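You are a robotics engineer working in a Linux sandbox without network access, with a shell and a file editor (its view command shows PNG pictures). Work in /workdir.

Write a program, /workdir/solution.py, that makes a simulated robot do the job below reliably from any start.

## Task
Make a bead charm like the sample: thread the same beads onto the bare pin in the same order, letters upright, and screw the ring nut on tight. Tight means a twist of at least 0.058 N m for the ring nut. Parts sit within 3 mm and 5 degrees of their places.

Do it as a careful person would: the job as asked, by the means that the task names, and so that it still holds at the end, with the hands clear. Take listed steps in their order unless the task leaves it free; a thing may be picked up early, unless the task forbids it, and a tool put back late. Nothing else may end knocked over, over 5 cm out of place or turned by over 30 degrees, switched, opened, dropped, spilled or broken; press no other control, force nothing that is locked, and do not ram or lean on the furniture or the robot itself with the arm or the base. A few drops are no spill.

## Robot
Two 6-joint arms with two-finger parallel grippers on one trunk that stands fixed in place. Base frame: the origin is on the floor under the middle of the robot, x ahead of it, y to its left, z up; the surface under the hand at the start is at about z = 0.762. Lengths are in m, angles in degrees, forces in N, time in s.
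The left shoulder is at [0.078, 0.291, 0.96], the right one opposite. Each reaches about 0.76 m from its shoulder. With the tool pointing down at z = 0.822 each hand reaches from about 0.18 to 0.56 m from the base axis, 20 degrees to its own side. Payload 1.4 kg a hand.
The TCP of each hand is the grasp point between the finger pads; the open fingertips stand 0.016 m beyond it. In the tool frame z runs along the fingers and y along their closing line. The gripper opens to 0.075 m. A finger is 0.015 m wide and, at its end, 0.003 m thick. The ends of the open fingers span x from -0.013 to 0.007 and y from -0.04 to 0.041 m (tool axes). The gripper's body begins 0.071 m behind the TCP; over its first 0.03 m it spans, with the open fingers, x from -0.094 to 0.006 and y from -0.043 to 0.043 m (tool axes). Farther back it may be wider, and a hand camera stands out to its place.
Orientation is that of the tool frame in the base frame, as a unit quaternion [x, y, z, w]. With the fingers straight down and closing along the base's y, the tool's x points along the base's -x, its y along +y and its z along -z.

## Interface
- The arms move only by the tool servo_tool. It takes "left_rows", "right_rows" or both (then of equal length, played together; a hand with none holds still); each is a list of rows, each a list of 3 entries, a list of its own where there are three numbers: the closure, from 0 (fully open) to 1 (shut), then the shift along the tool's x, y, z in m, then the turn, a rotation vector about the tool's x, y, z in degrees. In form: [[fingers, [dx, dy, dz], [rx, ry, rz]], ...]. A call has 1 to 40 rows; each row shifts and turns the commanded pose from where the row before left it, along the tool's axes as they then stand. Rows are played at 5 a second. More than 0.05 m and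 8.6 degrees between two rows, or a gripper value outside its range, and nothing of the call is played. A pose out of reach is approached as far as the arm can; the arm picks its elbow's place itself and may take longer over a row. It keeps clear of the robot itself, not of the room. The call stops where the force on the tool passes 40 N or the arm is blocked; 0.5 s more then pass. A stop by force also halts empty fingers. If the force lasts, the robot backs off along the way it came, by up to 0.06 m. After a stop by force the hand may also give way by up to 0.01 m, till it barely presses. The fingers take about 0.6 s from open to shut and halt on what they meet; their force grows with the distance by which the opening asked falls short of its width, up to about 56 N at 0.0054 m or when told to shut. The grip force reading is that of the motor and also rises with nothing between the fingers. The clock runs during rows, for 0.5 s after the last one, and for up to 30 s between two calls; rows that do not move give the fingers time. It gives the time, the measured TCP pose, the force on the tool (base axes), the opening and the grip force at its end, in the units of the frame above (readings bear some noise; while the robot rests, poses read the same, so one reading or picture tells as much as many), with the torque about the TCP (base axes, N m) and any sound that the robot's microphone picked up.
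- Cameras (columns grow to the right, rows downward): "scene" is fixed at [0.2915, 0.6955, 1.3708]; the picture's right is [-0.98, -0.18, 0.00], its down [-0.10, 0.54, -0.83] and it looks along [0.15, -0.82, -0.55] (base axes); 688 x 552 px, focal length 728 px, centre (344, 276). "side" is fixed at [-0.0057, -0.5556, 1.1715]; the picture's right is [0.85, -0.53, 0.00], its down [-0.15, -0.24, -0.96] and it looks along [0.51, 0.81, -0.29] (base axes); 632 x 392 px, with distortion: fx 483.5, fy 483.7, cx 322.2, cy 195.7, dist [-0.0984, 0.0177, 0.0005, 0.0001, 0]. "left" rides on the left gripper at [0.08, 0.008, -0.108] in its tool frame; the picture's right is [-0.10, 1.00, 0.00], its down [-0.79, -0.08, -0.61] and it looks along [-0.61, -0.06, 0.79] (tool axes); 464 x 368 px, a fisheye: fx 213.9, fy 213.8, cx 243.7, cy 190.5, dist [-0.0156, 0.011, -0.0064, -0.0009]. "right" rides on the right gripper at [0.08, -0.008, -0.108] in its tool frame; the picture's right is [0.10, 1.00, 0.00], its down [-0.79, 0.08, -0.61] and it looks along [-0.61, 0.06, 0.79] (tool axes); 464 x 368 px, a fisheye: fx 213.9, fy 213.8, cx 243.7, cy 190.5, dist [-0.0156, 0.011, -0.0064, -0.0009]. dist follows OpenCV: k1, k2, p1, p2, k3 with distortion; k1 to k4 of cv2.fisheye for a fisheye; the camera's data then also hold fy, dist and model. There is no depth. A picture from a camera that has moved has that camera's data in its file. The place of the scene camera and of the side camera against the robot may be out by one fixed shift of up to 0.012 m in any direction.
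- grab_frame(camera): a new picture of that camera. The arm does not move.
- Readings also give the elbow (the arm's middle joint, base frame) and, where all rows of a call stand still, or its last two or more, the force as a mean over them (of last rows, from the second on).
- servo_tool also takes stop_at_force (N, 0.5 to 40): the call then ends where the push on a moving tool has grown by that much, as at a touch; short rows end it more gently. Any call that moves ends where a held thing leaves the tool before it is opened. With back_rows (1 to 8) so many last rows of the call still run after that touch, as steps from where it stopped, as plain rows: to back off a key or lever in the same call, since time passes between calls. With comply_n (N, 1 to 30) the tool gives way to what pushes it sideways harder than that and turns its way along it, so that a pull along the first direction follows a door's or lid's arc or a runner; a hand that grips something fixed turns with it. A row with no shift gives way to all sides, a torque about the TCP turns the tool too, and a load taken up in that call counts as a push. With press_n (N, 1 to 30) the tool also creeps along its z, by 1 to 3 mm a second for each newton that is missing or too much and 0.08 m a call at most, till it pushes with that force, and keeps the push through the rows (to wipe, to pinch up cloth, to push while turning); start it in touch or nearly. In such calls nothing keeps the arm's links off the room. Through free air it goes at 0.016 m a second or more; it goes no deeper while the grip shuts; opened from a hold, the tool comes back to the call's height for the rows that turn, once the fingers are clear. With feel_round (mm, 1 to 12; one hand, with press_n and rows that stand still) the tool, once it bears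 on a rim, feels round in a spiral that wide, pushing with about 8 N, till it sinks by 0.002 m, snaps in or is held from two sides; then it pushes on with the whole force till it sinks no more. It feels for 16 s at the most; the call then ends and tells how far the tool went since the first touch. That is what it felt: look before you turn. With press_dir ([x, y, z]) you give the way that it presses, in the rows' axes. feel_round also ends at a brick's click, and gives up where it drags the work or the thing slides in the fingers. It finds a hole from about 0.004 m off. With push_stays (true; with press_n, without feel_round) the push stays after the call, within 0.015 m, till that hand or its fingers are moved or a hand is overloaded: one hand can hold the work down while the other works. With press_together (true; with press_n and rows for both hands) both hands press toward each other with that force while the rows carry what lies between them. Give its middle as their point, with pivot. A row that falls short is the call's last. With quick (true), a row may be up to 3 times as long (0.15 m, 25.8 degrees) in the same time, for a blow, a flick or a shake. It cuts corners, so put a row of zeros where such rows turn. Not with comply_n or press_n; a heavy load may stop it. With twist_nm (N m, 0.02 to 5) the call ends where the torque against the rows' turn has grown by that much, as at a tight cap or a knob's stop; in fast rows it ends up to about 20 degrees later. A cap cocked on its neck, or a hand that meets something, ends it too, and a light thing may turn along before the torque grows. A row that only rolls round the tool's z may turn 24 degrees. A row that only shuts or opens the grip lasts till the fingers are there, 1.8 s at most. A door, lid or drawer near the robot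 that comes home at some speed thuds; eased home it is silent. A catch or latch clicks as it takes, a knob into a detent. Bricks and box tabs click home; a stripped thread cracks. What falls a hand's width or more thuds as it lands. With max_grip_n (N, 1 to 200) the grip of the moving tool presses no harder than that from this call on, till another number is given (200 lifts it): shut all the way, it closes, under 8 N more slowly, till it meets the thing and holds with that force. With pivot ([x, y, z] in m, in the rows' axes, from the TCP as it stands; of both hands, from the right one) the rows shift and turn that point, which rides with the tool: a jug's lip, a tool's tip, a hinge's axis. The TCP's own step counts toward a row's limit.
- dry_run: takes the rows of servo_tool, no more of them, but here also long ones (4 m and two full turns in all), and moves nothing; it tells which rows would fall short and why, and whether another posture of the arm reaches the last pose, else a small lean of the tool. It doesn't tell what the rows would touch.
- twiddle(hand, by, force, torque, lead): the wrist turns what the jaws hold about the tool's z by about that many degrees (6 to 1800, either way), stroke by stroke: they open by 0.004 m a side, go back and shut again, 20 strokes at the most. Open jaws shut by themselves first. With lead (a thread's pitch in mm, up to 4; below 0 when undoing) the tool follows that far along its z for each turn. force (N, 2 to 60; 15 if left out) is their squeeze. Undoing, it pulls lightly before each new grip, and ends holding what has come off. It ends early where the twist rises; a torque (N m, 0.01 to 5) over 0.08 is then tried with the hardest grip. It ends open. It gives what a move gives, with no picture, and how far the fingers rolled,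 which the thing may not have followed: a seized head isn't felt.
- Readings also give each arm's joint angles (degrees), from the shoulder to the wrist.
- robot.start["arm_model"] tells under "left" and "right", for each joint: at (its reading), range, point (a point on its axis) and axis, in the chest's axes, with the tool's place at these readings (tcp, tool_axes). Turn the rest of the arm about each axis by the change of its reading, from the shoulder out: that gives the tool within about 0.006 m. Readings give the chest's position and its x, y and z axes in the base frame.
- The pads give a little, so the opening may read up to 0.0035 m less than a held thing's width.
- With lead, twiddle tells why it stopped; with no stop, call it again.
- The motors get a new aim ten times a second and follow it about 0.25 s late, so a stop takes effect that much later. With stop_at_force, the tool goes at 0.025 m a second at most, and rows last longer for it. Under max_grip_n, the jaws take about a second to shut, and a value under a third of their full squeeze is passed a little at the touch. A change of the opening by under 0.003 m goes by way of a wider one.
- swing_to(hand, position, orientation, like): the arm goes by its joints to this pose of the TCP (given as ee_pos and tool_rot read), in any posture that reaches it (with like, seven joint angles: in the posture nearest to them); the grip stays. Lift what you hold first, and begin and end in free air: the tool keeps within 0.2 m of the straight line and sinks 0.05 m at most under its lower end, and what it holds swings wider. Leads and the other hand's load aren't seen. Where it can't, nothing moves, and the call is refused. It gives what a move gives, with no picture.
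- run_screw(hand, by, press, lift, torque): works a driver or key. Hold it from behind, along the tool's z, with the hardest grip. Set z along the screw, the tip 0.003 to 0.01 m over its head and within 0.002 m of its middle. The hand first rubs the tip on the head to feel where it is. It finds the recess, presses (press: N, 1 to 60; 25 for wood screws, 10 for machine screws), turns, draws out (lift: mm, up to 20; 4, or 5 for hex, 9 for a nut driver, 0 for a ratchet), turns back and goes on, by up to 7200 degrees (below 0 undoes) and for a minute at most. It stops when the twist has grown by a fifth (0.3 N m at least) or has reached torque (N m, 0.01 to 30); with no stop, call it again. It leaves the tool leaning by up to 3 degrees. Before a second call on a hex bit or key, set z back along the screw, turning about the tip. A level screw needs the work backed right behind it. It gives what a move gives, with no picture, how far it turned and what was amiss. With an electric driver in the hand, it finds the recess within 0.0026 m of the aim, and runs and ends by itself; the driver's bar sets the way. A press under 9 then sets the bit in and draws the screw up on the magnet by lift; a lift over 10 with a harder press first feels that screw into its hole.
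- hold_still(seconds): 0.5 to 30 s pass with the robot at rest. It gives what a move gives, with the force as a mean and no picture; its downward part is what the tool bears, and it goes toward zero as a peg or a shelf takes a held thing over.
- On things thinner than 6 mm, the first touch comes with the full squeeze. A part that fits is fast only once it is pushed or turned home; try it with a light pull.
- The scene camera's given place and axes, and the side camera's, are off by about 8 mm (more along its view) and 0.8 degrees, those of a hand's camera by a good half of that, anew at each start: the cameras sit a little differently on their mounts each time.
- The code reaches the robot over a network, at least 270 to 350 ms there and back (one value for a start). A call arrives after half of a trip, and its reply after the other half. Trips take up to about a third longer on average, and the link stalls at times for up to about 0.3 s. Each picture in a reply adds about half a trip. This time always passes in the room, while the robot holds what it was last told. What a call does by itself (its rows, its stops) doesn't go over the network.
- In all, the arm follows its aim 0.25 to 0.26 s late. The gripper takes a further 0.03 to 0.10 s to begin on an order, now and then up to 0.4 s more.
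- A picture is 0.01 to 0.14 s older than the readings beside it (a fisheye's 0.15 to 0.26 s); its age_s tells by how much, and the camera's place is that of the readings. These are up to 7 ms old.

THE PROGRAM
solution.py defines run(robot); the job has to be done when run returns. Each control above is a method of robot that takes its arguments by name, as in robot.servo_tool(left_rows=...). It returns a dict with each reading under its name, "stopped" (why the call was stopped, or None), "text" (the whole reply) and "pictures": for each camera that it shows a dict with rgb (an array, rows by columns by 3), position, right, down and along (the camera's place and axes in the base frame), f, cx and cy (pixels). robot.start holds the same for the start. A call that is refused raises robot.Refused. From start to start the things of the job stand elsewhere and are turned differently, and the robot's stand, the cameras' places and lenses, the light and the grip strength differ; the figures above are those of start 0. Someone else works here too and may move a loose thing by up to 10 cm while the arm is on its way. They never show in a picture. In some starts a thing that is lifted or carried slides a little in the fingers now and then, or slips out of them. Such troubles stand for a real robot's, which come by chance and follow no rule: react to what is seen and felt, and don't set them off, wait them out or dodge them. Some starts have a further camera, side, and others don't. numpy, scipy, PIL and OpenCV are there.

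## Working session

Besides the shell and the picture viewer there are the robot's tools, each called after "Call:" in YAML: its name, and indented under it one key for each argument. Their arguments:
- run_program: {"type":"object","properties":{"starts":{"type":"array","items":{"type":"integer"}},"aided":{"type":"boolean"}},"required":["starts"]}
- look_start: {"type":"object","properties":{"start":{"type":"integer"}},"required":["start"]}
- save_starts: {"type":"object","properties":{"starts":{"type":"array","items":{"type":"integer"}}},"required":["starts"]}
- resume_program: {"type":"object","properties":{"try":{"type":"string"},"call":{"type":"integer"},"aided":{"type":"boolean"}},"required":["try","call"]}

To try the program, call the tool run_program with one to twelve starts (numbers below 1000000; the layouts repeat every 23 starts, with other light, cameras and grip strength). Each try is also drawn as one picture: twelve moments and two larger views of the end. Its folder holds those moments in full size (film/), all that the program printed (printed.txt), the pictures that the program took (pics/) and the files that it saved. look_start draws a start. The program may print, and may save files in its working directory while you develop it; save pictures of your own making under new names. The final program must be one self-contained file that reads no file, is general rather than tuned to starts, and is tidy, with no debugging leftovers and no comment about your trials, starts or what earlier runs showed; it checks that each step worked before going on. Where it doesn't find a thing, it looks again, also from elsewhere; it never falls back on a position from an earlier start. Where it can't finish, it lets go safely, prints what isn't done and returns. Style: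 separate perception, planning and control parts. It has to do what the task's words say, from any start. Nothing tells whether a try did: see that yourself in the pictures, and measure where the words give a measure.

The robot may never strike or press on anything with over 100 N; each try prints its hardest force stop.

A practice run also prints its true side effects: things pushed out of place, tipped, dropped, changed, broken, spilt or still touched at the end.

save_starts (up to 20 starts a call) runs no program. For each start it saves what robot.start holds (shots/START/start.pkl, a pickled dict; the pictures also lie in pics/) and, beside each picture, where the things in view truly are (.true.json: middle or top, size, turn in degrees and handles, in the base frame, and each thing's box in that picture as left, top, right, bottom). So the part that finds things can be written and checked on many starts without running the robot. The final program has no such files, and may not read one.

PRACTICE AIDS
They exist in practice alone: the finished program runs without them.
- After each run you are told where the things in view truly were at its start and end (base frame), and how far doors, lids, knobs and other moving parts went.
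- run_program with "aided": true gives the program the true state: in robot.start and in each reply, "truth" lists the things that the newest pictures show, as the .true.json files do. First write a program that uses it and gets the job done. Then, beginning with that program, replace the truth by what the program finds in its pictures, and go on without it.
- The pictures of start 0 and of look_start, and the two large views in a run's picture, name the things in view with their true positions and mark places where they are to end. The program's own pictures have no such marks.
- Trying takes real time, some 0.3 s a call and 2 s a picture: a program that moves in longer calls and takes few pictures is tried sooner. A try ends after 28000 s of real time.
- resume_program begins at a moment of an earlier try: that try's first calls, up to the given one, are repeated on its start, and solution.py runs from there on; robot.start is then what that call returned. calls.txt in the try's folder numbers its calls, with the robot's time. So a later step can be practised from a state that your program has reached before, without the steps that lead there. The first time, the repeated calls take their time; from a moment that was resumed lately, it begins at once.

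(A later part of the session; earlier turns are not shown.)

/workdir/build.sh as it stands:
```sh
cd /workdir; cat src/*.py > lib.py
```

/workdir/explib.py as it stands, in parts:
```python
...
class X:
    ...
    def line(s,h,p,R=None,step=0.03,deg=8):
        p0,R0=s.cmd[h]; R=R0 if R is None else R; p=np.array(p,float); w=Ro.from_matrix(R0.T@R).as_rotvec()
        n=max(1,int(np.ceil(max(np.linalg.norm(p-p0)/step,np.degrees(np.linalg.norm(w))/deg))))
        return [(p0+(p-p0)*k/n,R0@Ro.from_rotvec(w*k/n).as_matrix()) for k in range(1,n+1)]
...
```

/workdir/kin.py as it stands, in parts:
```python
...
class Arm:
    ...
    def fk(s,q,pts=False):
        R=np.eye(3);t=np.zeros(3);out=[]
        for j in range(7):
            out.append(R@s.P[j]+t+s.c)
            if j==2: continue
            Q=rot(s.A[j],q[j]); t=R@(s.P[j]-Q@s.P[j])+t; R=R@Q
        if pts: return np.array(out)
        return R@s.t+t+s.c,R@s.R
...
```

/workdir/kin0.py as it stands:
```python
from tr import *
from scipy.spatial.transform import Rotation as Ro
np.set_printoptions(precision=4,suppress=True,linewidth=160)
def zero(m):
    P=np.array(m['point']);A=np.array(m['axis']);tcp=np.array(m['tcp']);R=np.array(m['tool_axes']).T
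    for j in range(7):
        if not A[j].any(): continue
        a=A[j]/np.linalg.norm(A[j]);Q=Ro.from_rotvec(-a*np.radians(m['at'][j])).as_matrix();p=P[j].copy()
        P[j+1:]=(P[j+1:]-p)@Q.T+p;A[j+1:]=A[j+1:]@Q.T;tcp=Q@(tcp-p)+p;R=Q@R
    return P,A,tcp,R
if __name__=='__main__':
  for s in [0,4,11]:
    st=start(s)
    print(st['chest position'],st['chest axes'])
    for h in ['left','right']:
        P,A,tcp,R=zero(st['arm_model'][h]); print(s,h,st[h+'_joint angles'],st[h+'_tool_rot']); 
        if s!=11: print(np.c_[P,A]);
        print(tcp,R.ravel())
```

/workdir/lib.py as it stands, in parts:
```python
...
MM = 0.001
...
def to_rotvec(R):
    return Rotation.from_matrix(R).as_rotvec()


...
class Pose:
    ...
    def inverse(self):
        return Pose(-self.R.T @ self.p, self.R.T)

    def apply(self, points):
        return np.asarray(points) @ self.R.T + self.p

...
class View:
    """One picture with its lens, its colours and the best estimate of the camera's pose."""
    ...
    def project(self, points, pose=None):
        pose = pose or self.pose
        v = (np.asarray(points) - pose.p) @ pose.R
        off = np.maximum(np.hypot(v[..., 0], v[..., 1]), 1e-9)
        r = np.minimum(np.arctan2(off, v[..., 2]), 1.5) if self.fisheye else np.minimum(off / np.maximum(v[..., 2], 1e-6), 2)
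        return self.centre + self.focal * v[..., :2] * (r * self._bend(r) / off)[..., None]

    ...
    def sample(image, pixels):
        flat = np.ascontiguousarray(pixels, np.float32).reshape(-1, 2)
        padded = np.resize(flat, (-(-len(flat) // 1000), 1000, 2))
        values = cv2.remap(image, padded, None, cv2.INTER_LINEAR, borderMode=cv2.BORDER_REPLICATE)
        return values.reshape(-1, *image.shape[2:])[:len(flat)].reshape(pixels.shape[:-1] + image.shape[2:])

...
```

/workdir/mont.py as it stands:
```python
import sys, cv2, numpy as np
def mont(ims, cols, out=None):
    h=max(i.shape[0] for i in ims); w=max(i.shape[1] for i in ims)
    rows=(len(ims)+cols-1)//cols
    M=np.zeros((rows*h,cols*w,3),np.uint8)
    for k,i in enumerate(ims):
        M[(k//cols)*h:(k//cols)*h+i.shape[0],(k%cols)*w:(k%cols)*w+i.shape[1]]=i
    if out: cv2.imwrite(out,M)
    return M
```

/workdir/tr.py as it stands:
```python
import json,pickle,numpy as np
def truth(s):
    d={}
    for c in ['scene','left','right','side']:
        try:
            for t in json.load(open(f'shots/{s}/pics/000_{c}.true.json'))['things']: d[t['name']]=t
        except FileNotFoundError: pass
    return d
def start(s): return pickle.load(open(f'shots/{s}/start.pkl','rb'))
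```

View /workdir/v/h.png

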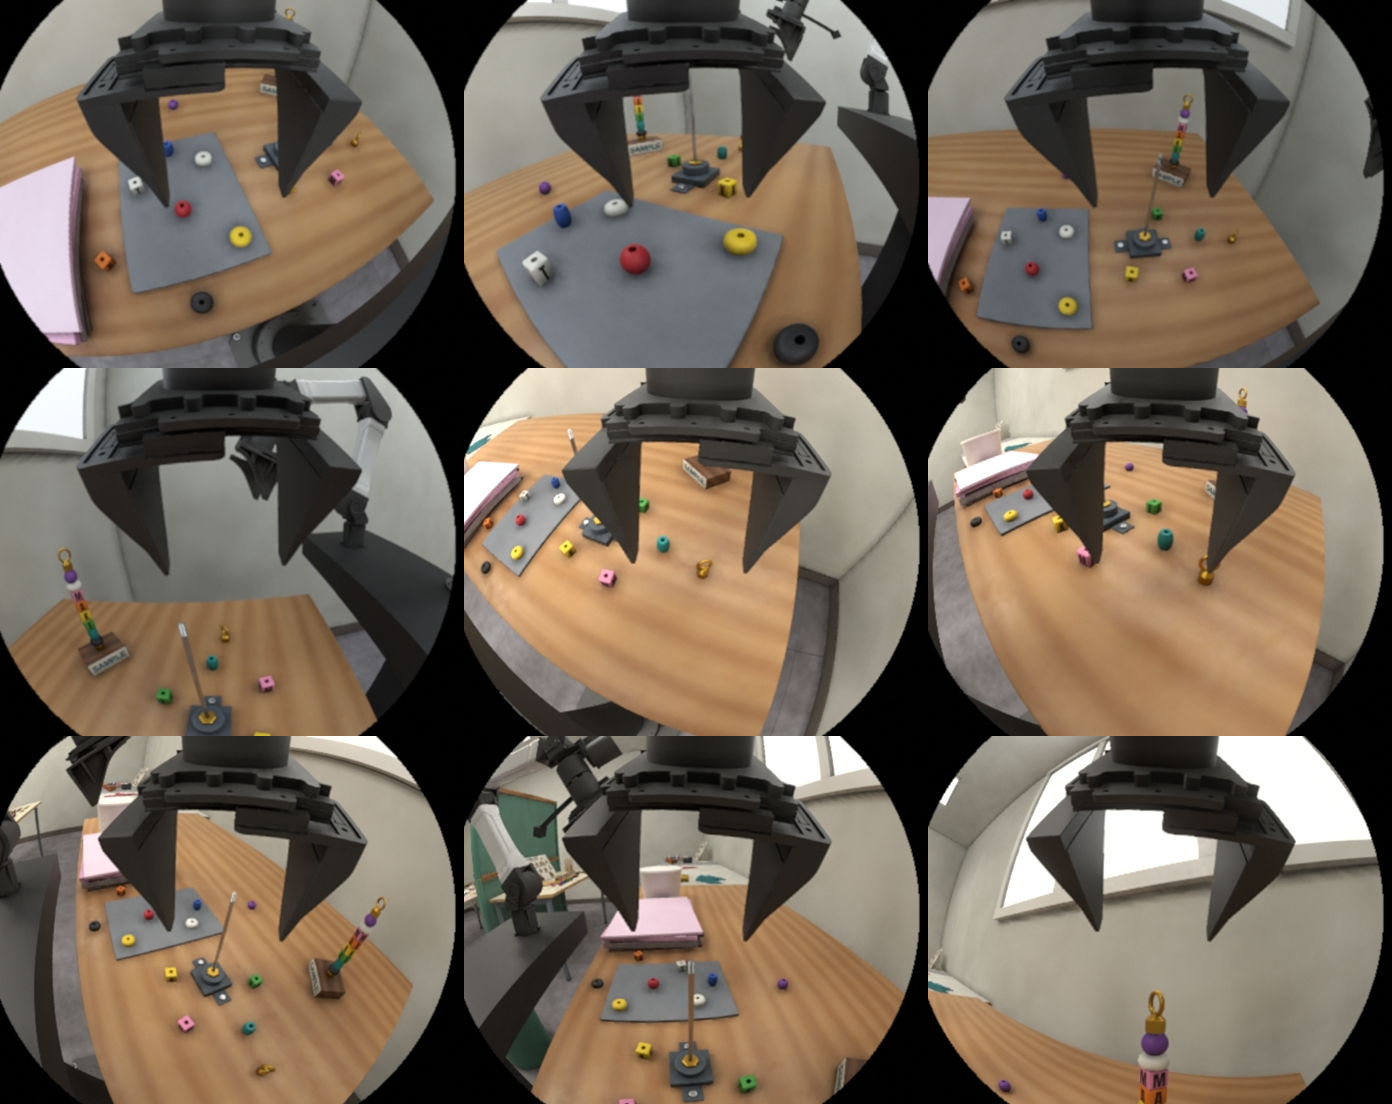

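```bash
cd /workdir; sh build.sh; cat > an8.py <<'E'
from lib import *
from tr import *
from mont import mont
ims=[]
for s,c,h in [(0,'scene','left'),(1,'scene','left'),(2,'side','right'),(0,'side','right'),(3,'side','right'),(5,'scene','left')]:
    st=start(s); v=View(st['pictures'][c]); T=Pose(np.array(st[h+'_ee_pos']),Rotation.from_quat(st[h+'_tool_rot']).as_matrix())
    y=0.0375*(1 if c=='scene' else -1)
    X,Z=np.meshgrid(np.arange(-130,130,0.6),np.arange(-230,40,0.6))
    P=T.apply(np.dstack([X*MM,np.full_like(X,y),Z*MM]))
    im=View.sample(v.rgb,v.project(P))[...,::-1]; im=np.ascontiguousarray(np.clip(255*(im/255)**0.6,0,255).astype(np.uint8))
    for k in range(-120,130,20):
        cv2.line(im,(int((k+130)/.6),0),(int((k+130)/.6),999),(0,255,0) if k else (0,0,255),1)
    for k in range(-220,40,20):
        cv2.line(im,(0,int((k+230)/.6)),(999,int((k+230)/.6)),(0,255,0) if k else (0,0,255),1)
    ims.append(im)
mont(ims,3,'v/h.png')
for s in range(6):
    st=start(s)
    for h in ['left','right']:
        v=View(st['pictures'][h]); T=Pose(np.array(st[h+'_ee_pos']),Rotation.from_quat(st[h+'_tool_rot']).as_matrix()); M=T.inverse()@v.given
        print(s,h,np.round(M.p*1e3,1),np.round(np.degrees(to_rotvec(M.R)),2),v.focal,v.centre,v.dist,v.rgb.shape)
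E
python an8.py; cat an2.py | head -50
```

```text
0 left [  81.2    8.  -108. ] [-28.46 -31.45  91.62] [213.9 213.8] [243.2 190. ] [-0.0156  0.011  -0.0064 -0.0009] (368, 464, 3)
0 right [  80.    -7.8 -107.4] [-30.53 -27.73  81.09] [213.9 213.8] [243.2 190. ] [-0.0156  0.011  -0.0064 -0.0009] (368, 464, 3)
1 left [  81.2    8.4 -108.1] [-28.54 -31.5   91.75] [213.9 213.8] [243.2 190. ] [-0.0156  0.011  -0.0064 -0.0009] (368, 464, 3)
1 right [  80.    -7.7 -107.4] [-30.64 -27.95  81.05] [213.9 213.8] [243.2 190. ] [-0.0156  0.011  -0.0064 -0.0009] (368, 464, 3)
2 left [  78.8    7.9 -107.8] [-28.55 -31.47  91.8 ] [213.9 213.8] [243.2 190. ] [-0.0156  0.011  -0.0064 -0.0009] (368, 464, 3)
2 right [  79.7   -7.5 -107.2] [-30.56 -27.81  81.11] [213.9 213.8] [243.2 190. ] [-0.0156  0.011  -0.0064 -0.0009] (368, 464, 3)
3 left [  80.7    7.1 -108. ] [-28.33 -31.22  91.82] [213.9 213.8] [243.2 190. ] [-0.0156  0.011  -0.0064 -0.0009] (368, 464, 3)
3 right [  79.9   -7.8 -107.3] [-30.5  -27.61  81.16] [213.9 213.8] [243.2 190. ] [-0.0156  0.011  -0.0064 -0.0009] (368, 464, 3)
4 left [  78.9    8.7 -107.8] [-28.42 -31.45  91.73] [213.9 213.8] [243.2 190. ] [-0.0156  0.011  -0.0064 -0.0009] (368, 464, 3)
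4 right [  79.8   -7.4 -107.1] [-30.45 -27.66  81.17] [213.9 213.8] [243.2 190. ] [-0.0156  0.011  -0.0064 -0.0009] (368, 464, 3)
5 left [  81.2    8.4 -108. ] [-28.45 -31.46  91.78] [213.9 213.8] [243.2 190. ] [-0.0156  0.011  -0.0064 -0.0009] (368, 464, 3)
5 right [  80.    -7.8 -107.5] [-30.48 -27.73  81.12] [213.9 213.8] [243.2 190. ] [-0.0156  0.011  -0.0064 -0.0009] (368, 464, 3)
import pickle,sys
from lib import *
from tr import start,truth
from kin import Arm
np.set_printoptions(precision=2,suppress=True,linewidth=170)
def obs(run,s):
    log=pickle.load(open(run+'/log.pkl','rb')); T=truth(s); out=[]
    K={str(k):k for k in BEADS}
    for tag,r,c in log:
        if 'left_ee_pos' in r: last=r
        for cam,p in r['pictures'].items():
            if cam not in('left','right'): continue
            v=View(p); o={}
            dark=cv2.morphologyEx((v.tones[...,2]<-0.5).astype(np.uint8),cv2.MORPH_OPEN,np.ones((3,3)))
            n,lab,st,_=cv2.connectedComponentsWithStats(dark); big=np.isin(lab,[i for i in range(1,n) if st[i,4]>2500]); big=cv2.dilate(big.astype(np.uint8),np.ones((5,5)))
            for name,k in K.items():
                if k.colour=='white' and k.shape is CUBE: continue
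                X=np.array(T[name]['centre']); u=v.project(X); A=cv2.contourArea(cv2.convexHull(v.project(k.shape.hull+X).astype(np.float32)))
                L=v.likeness(k.colour); n,lab,st,ce=cv2.connectedComponentsWithStats((L>(0.7 if k.colour=='white' else .5)).astype(np.uint8))
                best=None
                for i in range(1,n):
                    if not 0.65<st[i,4]/max(A,1)<1.5 or norm(ce[i]-u)>30 or A<60: continue
                    m=(lab==i); pts=np.argwhere(m)[:,::-1]
                    if big[m].any() or not v.shows(pts).all(): continue
                    H=cv2.fillConvexPoly(np.zeros(m.shape,np.uint8),cv2.convexHull(pts.astype(np.int32)),1); core=cv2.erode(H,np.ones((3,3))); ring=cv2.dilate(H,np.ones((3,3)))
                    W=np.where(core,1,L*ring); yy,xx=np.nonzero(ring); w=W[yy,xx]
                    d=v.rays(np.c_[xx,yy]); c_=v.project(v.pose.p+(d*w[:,None]).sum(0))
                    if best is None or norm(c_-u)<norm(best-u): best=c_
                if best is not None: o[name]=best
            out.append(dict(cam=cam,v=v,o=o,tool=Pose(np.array(last[cam+'_ee_pos']),Rotation.from_quat(last[cam+'_tool_rot']).as_matrix()),q=np.array(last[cam+'_joint angles']),F=last[cam+'_contact_force'],tag=tag))
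    return out,T
if __name__=='__main__':
  for run,s in [('runs/003_start0',0),('runs/004_start4',4)]:
    O,T=obs(run,s); O=[o for o in O if len(o['o'])>=4]
    names=sorted({n for o in O for n in o['o']}); X0=np.array([T[n]['centre'] for n in names])
    def res(x):
        X=X0+x[:X0.size].reshape(-1,3)*MM; r=[x[:X0.size]/0.3]
        for i,o in enumerate(O):
            e=x[X0.size+6*i:][:6]; P=o['tool']@Pose(e[:3]*MM,from_rotvec(np.radians(e[3:])))@o['tool'].inverse()@o['v'].given
            r.append(((o['v'].project(X[[names.index(n) for n in o['o']]],P)-np.array(list(o['o'].values())))/0.25).ravel()); r.append(e/20)
        return np.concatenate(r)
    f=least_squares(res,np.zeros(X0.size+6*len(O)),loss='soft_l1'); sd=np.sqrt(np.diag(np.linalg.inv(f.jac.T@f.jac)))
    print(run,'rms',np.sqrt(np.mean(f.fun**2))*0.25)
    for i,o in enumerate(O):
        e=f.x[X0.size+6*i:][:6]; print(o['cam'][0],len(o['o']),o['q'][[0,1,3,4,5,6]].round(),'tool',e,'world',o['tool'].R@e[:3],o['tool'].R@e[3:],'sd',sd[X0.size+6*i:][[0,2,4]])
```

View /workdir/v/h.png

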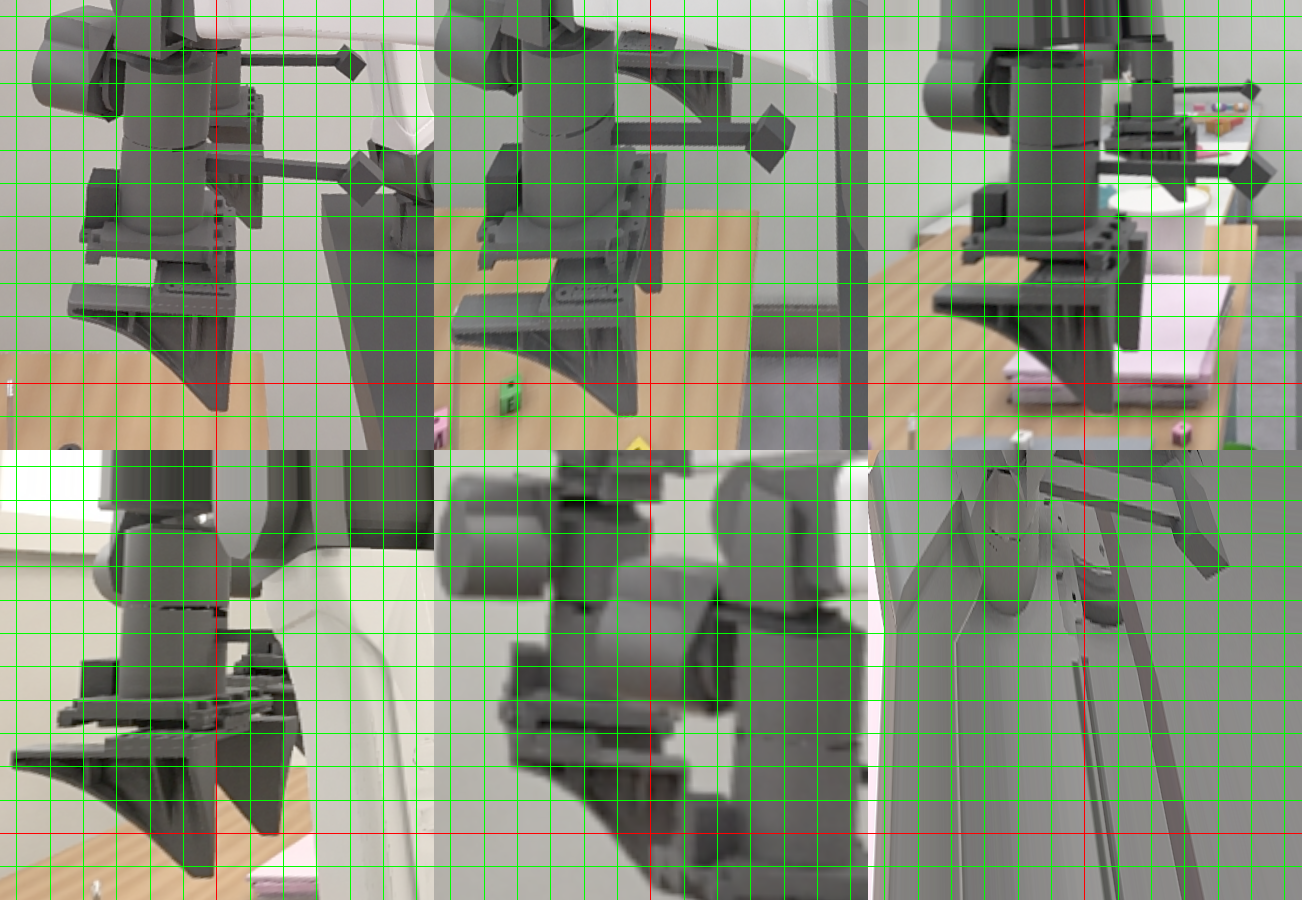

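```bash
cd /workdir; cat > an9.py <<'E'
from lib import *
from tr import *
from kin import Arm
import pickle
np.set_printoptions(precision=2,suppress=True,linewidth=170)
for run,s in [('runs/004_start4',4)]:
    st=start(s); last=st
    for tag,r,c in [('s',st,0)]+pickle.load(open(run+'/log.pkl','rb')):
        if 'left_ee_pos' in r: last=r
        for h,p in r['pictures'].items():
            if h not in('left','right'): continue
            v=View(p); T=Pose(np.array(last[h+'_ee_pos']),Rotation.from_quat(last[h+'_tool_rot']).as_matrix()); M=T.inverse()@v.given
            F=Pose(*Arm(st,h).fk(last[h+'_joint angles'])); N=F.inverse()@v.given
            print(h[0],M.p*1e3,np.degrees(to_rotvec(M.R)),'| fk',N.p*1e3,np.degrees(to_rotvec(N.R)),'| tool-fk',(T.p-F.p)*1e3)
for s in range(6):
    st=start(s)
    for h in ['left','right']:
        v=View(st['pictures'][h]); F=Pose(*Arm(st,h).fk(st[h+'_joint angles'])); N=F.inverse()@v.given; m=st['arm_model'][h]
        G=Pose(np.array(m['tcp'])+st['chest position'],np.array(m['tool_axes']).T).inverse()@v.given
        print(s,h,N.p*1e3,np.degrees(to_rotvec(N.R)),(np.array(st[h+'_ee_pos'])-F.p)*1e3,G.p*1e3,np.degrees(to_rotvec(G.R)))
E
python an9.py
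```

```text
r [  79.81   -7.43 -107.12] [-30.45 -27.66  81.17] | fk [  80.05   -7.   -106.84] [-30.49 -27.67  81.04] | tool-fk [-0.17  0.58 -0.23]
l [  78.93    8.67 -107.81] [-28.42 -31.45  91.73] | fk [  78.68    8.93 -108.01] [-28.36 -31.4   91.75] | tool-fk [0.12 0.24 0.11]
r [  80.31   -7.58 -107.45] [-30.56 -27.64  81.06] | fk [  80.81   -7.08 -107.32] [-30.44 -27.59  81.05] | tool-fk [-0.4   0.37 -0.65]
r [  80.61   -8.12 -105.94] [-30.49 -27.83  81.03] | fk [  80.21   -7.91 -106.11] [-30.39 -27.78  81.08] | tool-fk [0.19 0.04 0.16]
r [  80.38   -7.29 -107.4 ] [-30.43 -27.73  81.05] | fk [  80.49   -7.7  -107.22] [-30.47 -27.73  81.02] | tool-fk [ 0.02 -0.34 -0.16]
r [  80.42   -7.54 -107.73] [-30.54 -27.69  81.14] | fk [  80.15   -7.77 -107.41] [-30.54 -27.77  81.04] | tool-fk [ 0.43 -0.12  0.3 ]
r [  81.3    -7.89 -107.13] [-30.63 -27.75  81.17] | fk [  80.85   -7.92 -106.93] [-30.71 -27.71  81.21] | tool-fk [0.22 0.22 0.41]
r [  80.61   -7.76 -107.39] [-30.54 -27.58  81.11] | fk [  80.19   -7.58 -107.4 ] [-30.56 -27.69  81.03] | tool-fk [0.01 0.12 0.6 ]
l [  79.16    8.59 -107.26] [-28.41 -31.33  91.72] | fk [  79.49    9.16 -107.28] [-28.36 -31.26  91.74] | tool-fk [-0.24  0.63 -0.37]
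l [  79.03    8.89 -107.  ] [-28.45 -31.53  91.66] | fk [  78.92    9.23 -106.81] [-28.45 -31.44  91.65] | tool-fk [ 0.25  0.48 -0.19]
l [  78.94    9.11 -107.45] [-28.34 -31.39  91.75] | fk [  79.31    9.02 -107.39] [-28.38 -31.31  91.73] | tool-fk [-0.26  0.13 -0.32]
r [  80.65   -7.46 -107.07] [-30.54 -27.74  81.13] | fk [  80.35   -7.81 -106.96] [-30.46 -27.71  81.07] | tool-fk [0.45 0.13 0.03]
l [  79.54    8.75 -107.39] [-28.46 -31.34  91.65] | fk [  78.92    9.35 -107.23] [-28.49 -31.42  91.73] | tool-fk [0.61 0.36 0.48]
r [  80.47   -7.72 -107.24] [-30.43 -27.76  81.04] | fk [  80.29   -7.92 -107.07] [-30.52 -27.7   81.11] | tool-fk [0.09 0.23 0.07]
l [  79.63    8.85 -107.34] [-28.47 -31.37  91.64] | fk [  79.33    9.4  -107.14] [-28.45 -31.37  91.78] | tool-fk [0.4  0.36 0.02]
r [  80.54   -7.89 -107.19] [-30.55 -27.67  81.13] | fk [  80.09   -7.88 -106.96] [-30.55 -27.69  81.08] | tool-fk [0.09 0.43 0.27]
l [  78.39    9.11 -107.39] [-28.5  -31.37  91.71] | fk [  78.47    9.51 -107.3 ] [-28.41 -31.37  91.72] | tool-fk [-0.16  0.32 -0.16]
l [  78.86    8.76 -107.28] [-28.45 -31.41  91.83] | fk [  78.51    9.07 -107.47] [-28.41 -31.42  91.71] | tool-fk [0.26 0.32 0.29]
l [  79.09    9.1  -107.67] [-28.41 -31.34  91.79] | fk [  79.28    8.9  -107.45] [-28.35 -31.4   91.73] | tool-fk [-0.15 -0.3  -0.29]
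l [  79.7     8.98 -107.79] [-28.4  -31.54  91.82] | fk [  80.02    9.13 -108.05] [-28.34 -31.42  91.81] | tool-fk [-0.13  0.55 -0.16]
l [  79.2     7.6  -107.89] [-28.39 -31.42  91.88] | fk [  78.72    7.83 -107.73] [-28.37 -31.46  91.82] | tool-fk [ 0.28  0.48 -0.01]
l [  79.79    9.04 -107.92] [-28.58 -31.38  91.78] | fk [  79.92    9.49 -107.9 ] [-28.54 -31.38  91.76] | tool-fk [ 0.28  0.35 -0.04]
l [  78.64    8.89 -107.49] [-28.31 -31.42  91.73] | fk [  78.69    8.73 -107.84] [-28.41 -31.4   91.72] | tool-fk [-0.05  0.06  0.42]
l [  79.91    8.93 -108.34] [-28.45 -31.28  91.7 ] | fk [  80.45    9.34 -108.41] [-28.53 -31.41  91.71] | tool-fk [0.24 0.45 0.02]
l [  79.43    9.47 -107.39] [-28.37 -31.55  91.72] | fk [  79.69    9.41 -107.67] [-28.32 -31.43  91.73] | tool-fk [-0.34  0.29 -0.14]
l [  78.51    8.42 -107.23] [-28.23 -31.43  91.83] | fk [  78.35    8.27 -107.31] [-28.35 -31.39  91.69] | tool-fk [0.1  0.19 0.3 ]
l [  79.11    9.06 -108.02] [-28.44 -31.33  91.72] | fk [  79.44    9.47 -107.76] [-28.42 -31.31  91.76] | tool-fk [ 0.01  0.42 -0.45]
r [  78.95   -7.4  -106.97] [-30.53 -27.7   81.15] | fk [  78.81   -7.42 -107.04] [-30.43 -27.73  81.06] | tool-fk [ 0.13 -0.09  0.01]
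r [  80.34   -7.33 -106.89] [-30.44 -27.75  81.13] | fk [  79.93   -7.5  -106.75] [-30.47 -27.68  81.06] | tool-fk [ 0.31  0.26 -0.05]
r [  80.04   -8.18 -107.01] [-30.42 -27.67  81.17] | fk [  80.13   -8.24 -107.03] [-30.46 -27.72  81.15] | tool-fk [ 0.04 -0.05  0.1 ]
r [  80.     -7.7  -107.04] [-30.55 -27.64  81.09] | fk [  79.89   -7.6  -107.06] [-30.47 -27.71  81.08] | tool-fk [ 0.11 -0.1   0.02]
r [  79.56   -7.48 -107.2 ] [-30.52 -27.67  81.09] | fk [  79.39   -7.57 -107.19] [-30.53 -27.76  81.03] | tool-fk [0.25 0.16 0.2 ]
r [  79.99   -7.68 -107.26] [-30.53 -27.75  81.16] | fk [  80.25   -7.56 -106.89] [-30.48 -27.64  81.18] | tool-fk [-0.19 -0.06 -0.69]
r [  80.35   -7.76 -106.74] [-30.55 -27.72  81.04] | fk [  79.97   -7.48 -106.68] [-30.59 -27.66  81.12] | tool-fk [-0.01  0.48  0.11]
r [  80.14   -7.1  -107.23] [-30.39 -27.73  81.13] | fk [  80.4    -7.24 -107.04] [-30.52 -27.79  81.05] | tool-fk [-0.01  0.01 -0.03]
r [  80.43   -7.89 -107.57] [-30.4  -27.5   81.01] | fk [  80.26   -7.74 -107.41] [-30.44 -27.56  80.99] | tool-fk [0.19 0.26 0.1 ]
0 left [  81.11    7.92 -108.29] [-28.47 -31.33  91.71] [-0.08  0.09  0.23] [  81.03    7.65 -108.06] [-28.47 -31.34  91.72]
0 right [  79.69   -8.16 -107.17] [-30.6  -27.72  81.06] [ 0.39 -0.28 -0.16] [  80.02   -8.14 -107.28] [-30.59 -27.68  81.06]
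1 left [  81.12    8.07 -108.12] [-28.48 -31.5   91.75] [-0.03 -0.36 -0.01] [  80.86    8.18 -107.98] [-28.52 -31.51  91.73]
1 right [  79.83   -8.21 -107.05] [-30.55 -27.89  81.04] [-0.06 -0.48 -0.5 ] [  79.86   -8.07 -107.28] [-30.65 -27.86  81.06]
2 left [  78.61    7.51 -108.04] [-28.53 -31.46  91.76] [ 0.15 -0.42  0.25] [  78.59    7.75 -107.94] [-28.49 -31.44  91.76]
2 right [  79.96   -7.55 -107.57] [-30.62 -27.78  81.1 ] [-0.23  0.05  0.36] [  79.82   -7.75 -107.43] [-30.58 -27.8   81.07]
3 left [  80.48    6.81 -107.77] [-28.41 -31.32  91.85] [ 0.41 -0.33 -0.08] [  80.7     6.86 -108.03] [-28.35 -31.29  91.84]
3 right [  80.23   -7.9  -107.43] [-30.53 -27.63  81.13] [-0.25 -0.08  0.18] [  80.05   -7.96 -107.38] [-30.51 -27.63  81.18]
4 left [  78.68    8.93 -108.01] [-28.36 -31.4   91.75] [0.12 0.24 0.11] [  78.72    8.85 -107.98] [-28.39 -31.4   91.75]
4 right [  80.05   -7.   -106.84] [-30.49 -27.67  81.04] [-0.17  0.58 -0.23] [  79.89   -7.2  -106.99] [-30.52 -27.73  81.09]
5 left [  80.82    8.06 -108.02] [-28.49 -31.39  91.77] [ 0.38 -0.23 -0.02] [  80.89    8.17 -107.92] [-28.4  -31.38  91.74]
5 right [  80.31   -8.02 -107.45] [-30.59 -27.71  81.01] [-0.21  0.04  0.05] [  80.15   -7.99 -107.44] [-30.52 -27.74  81.07]
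```

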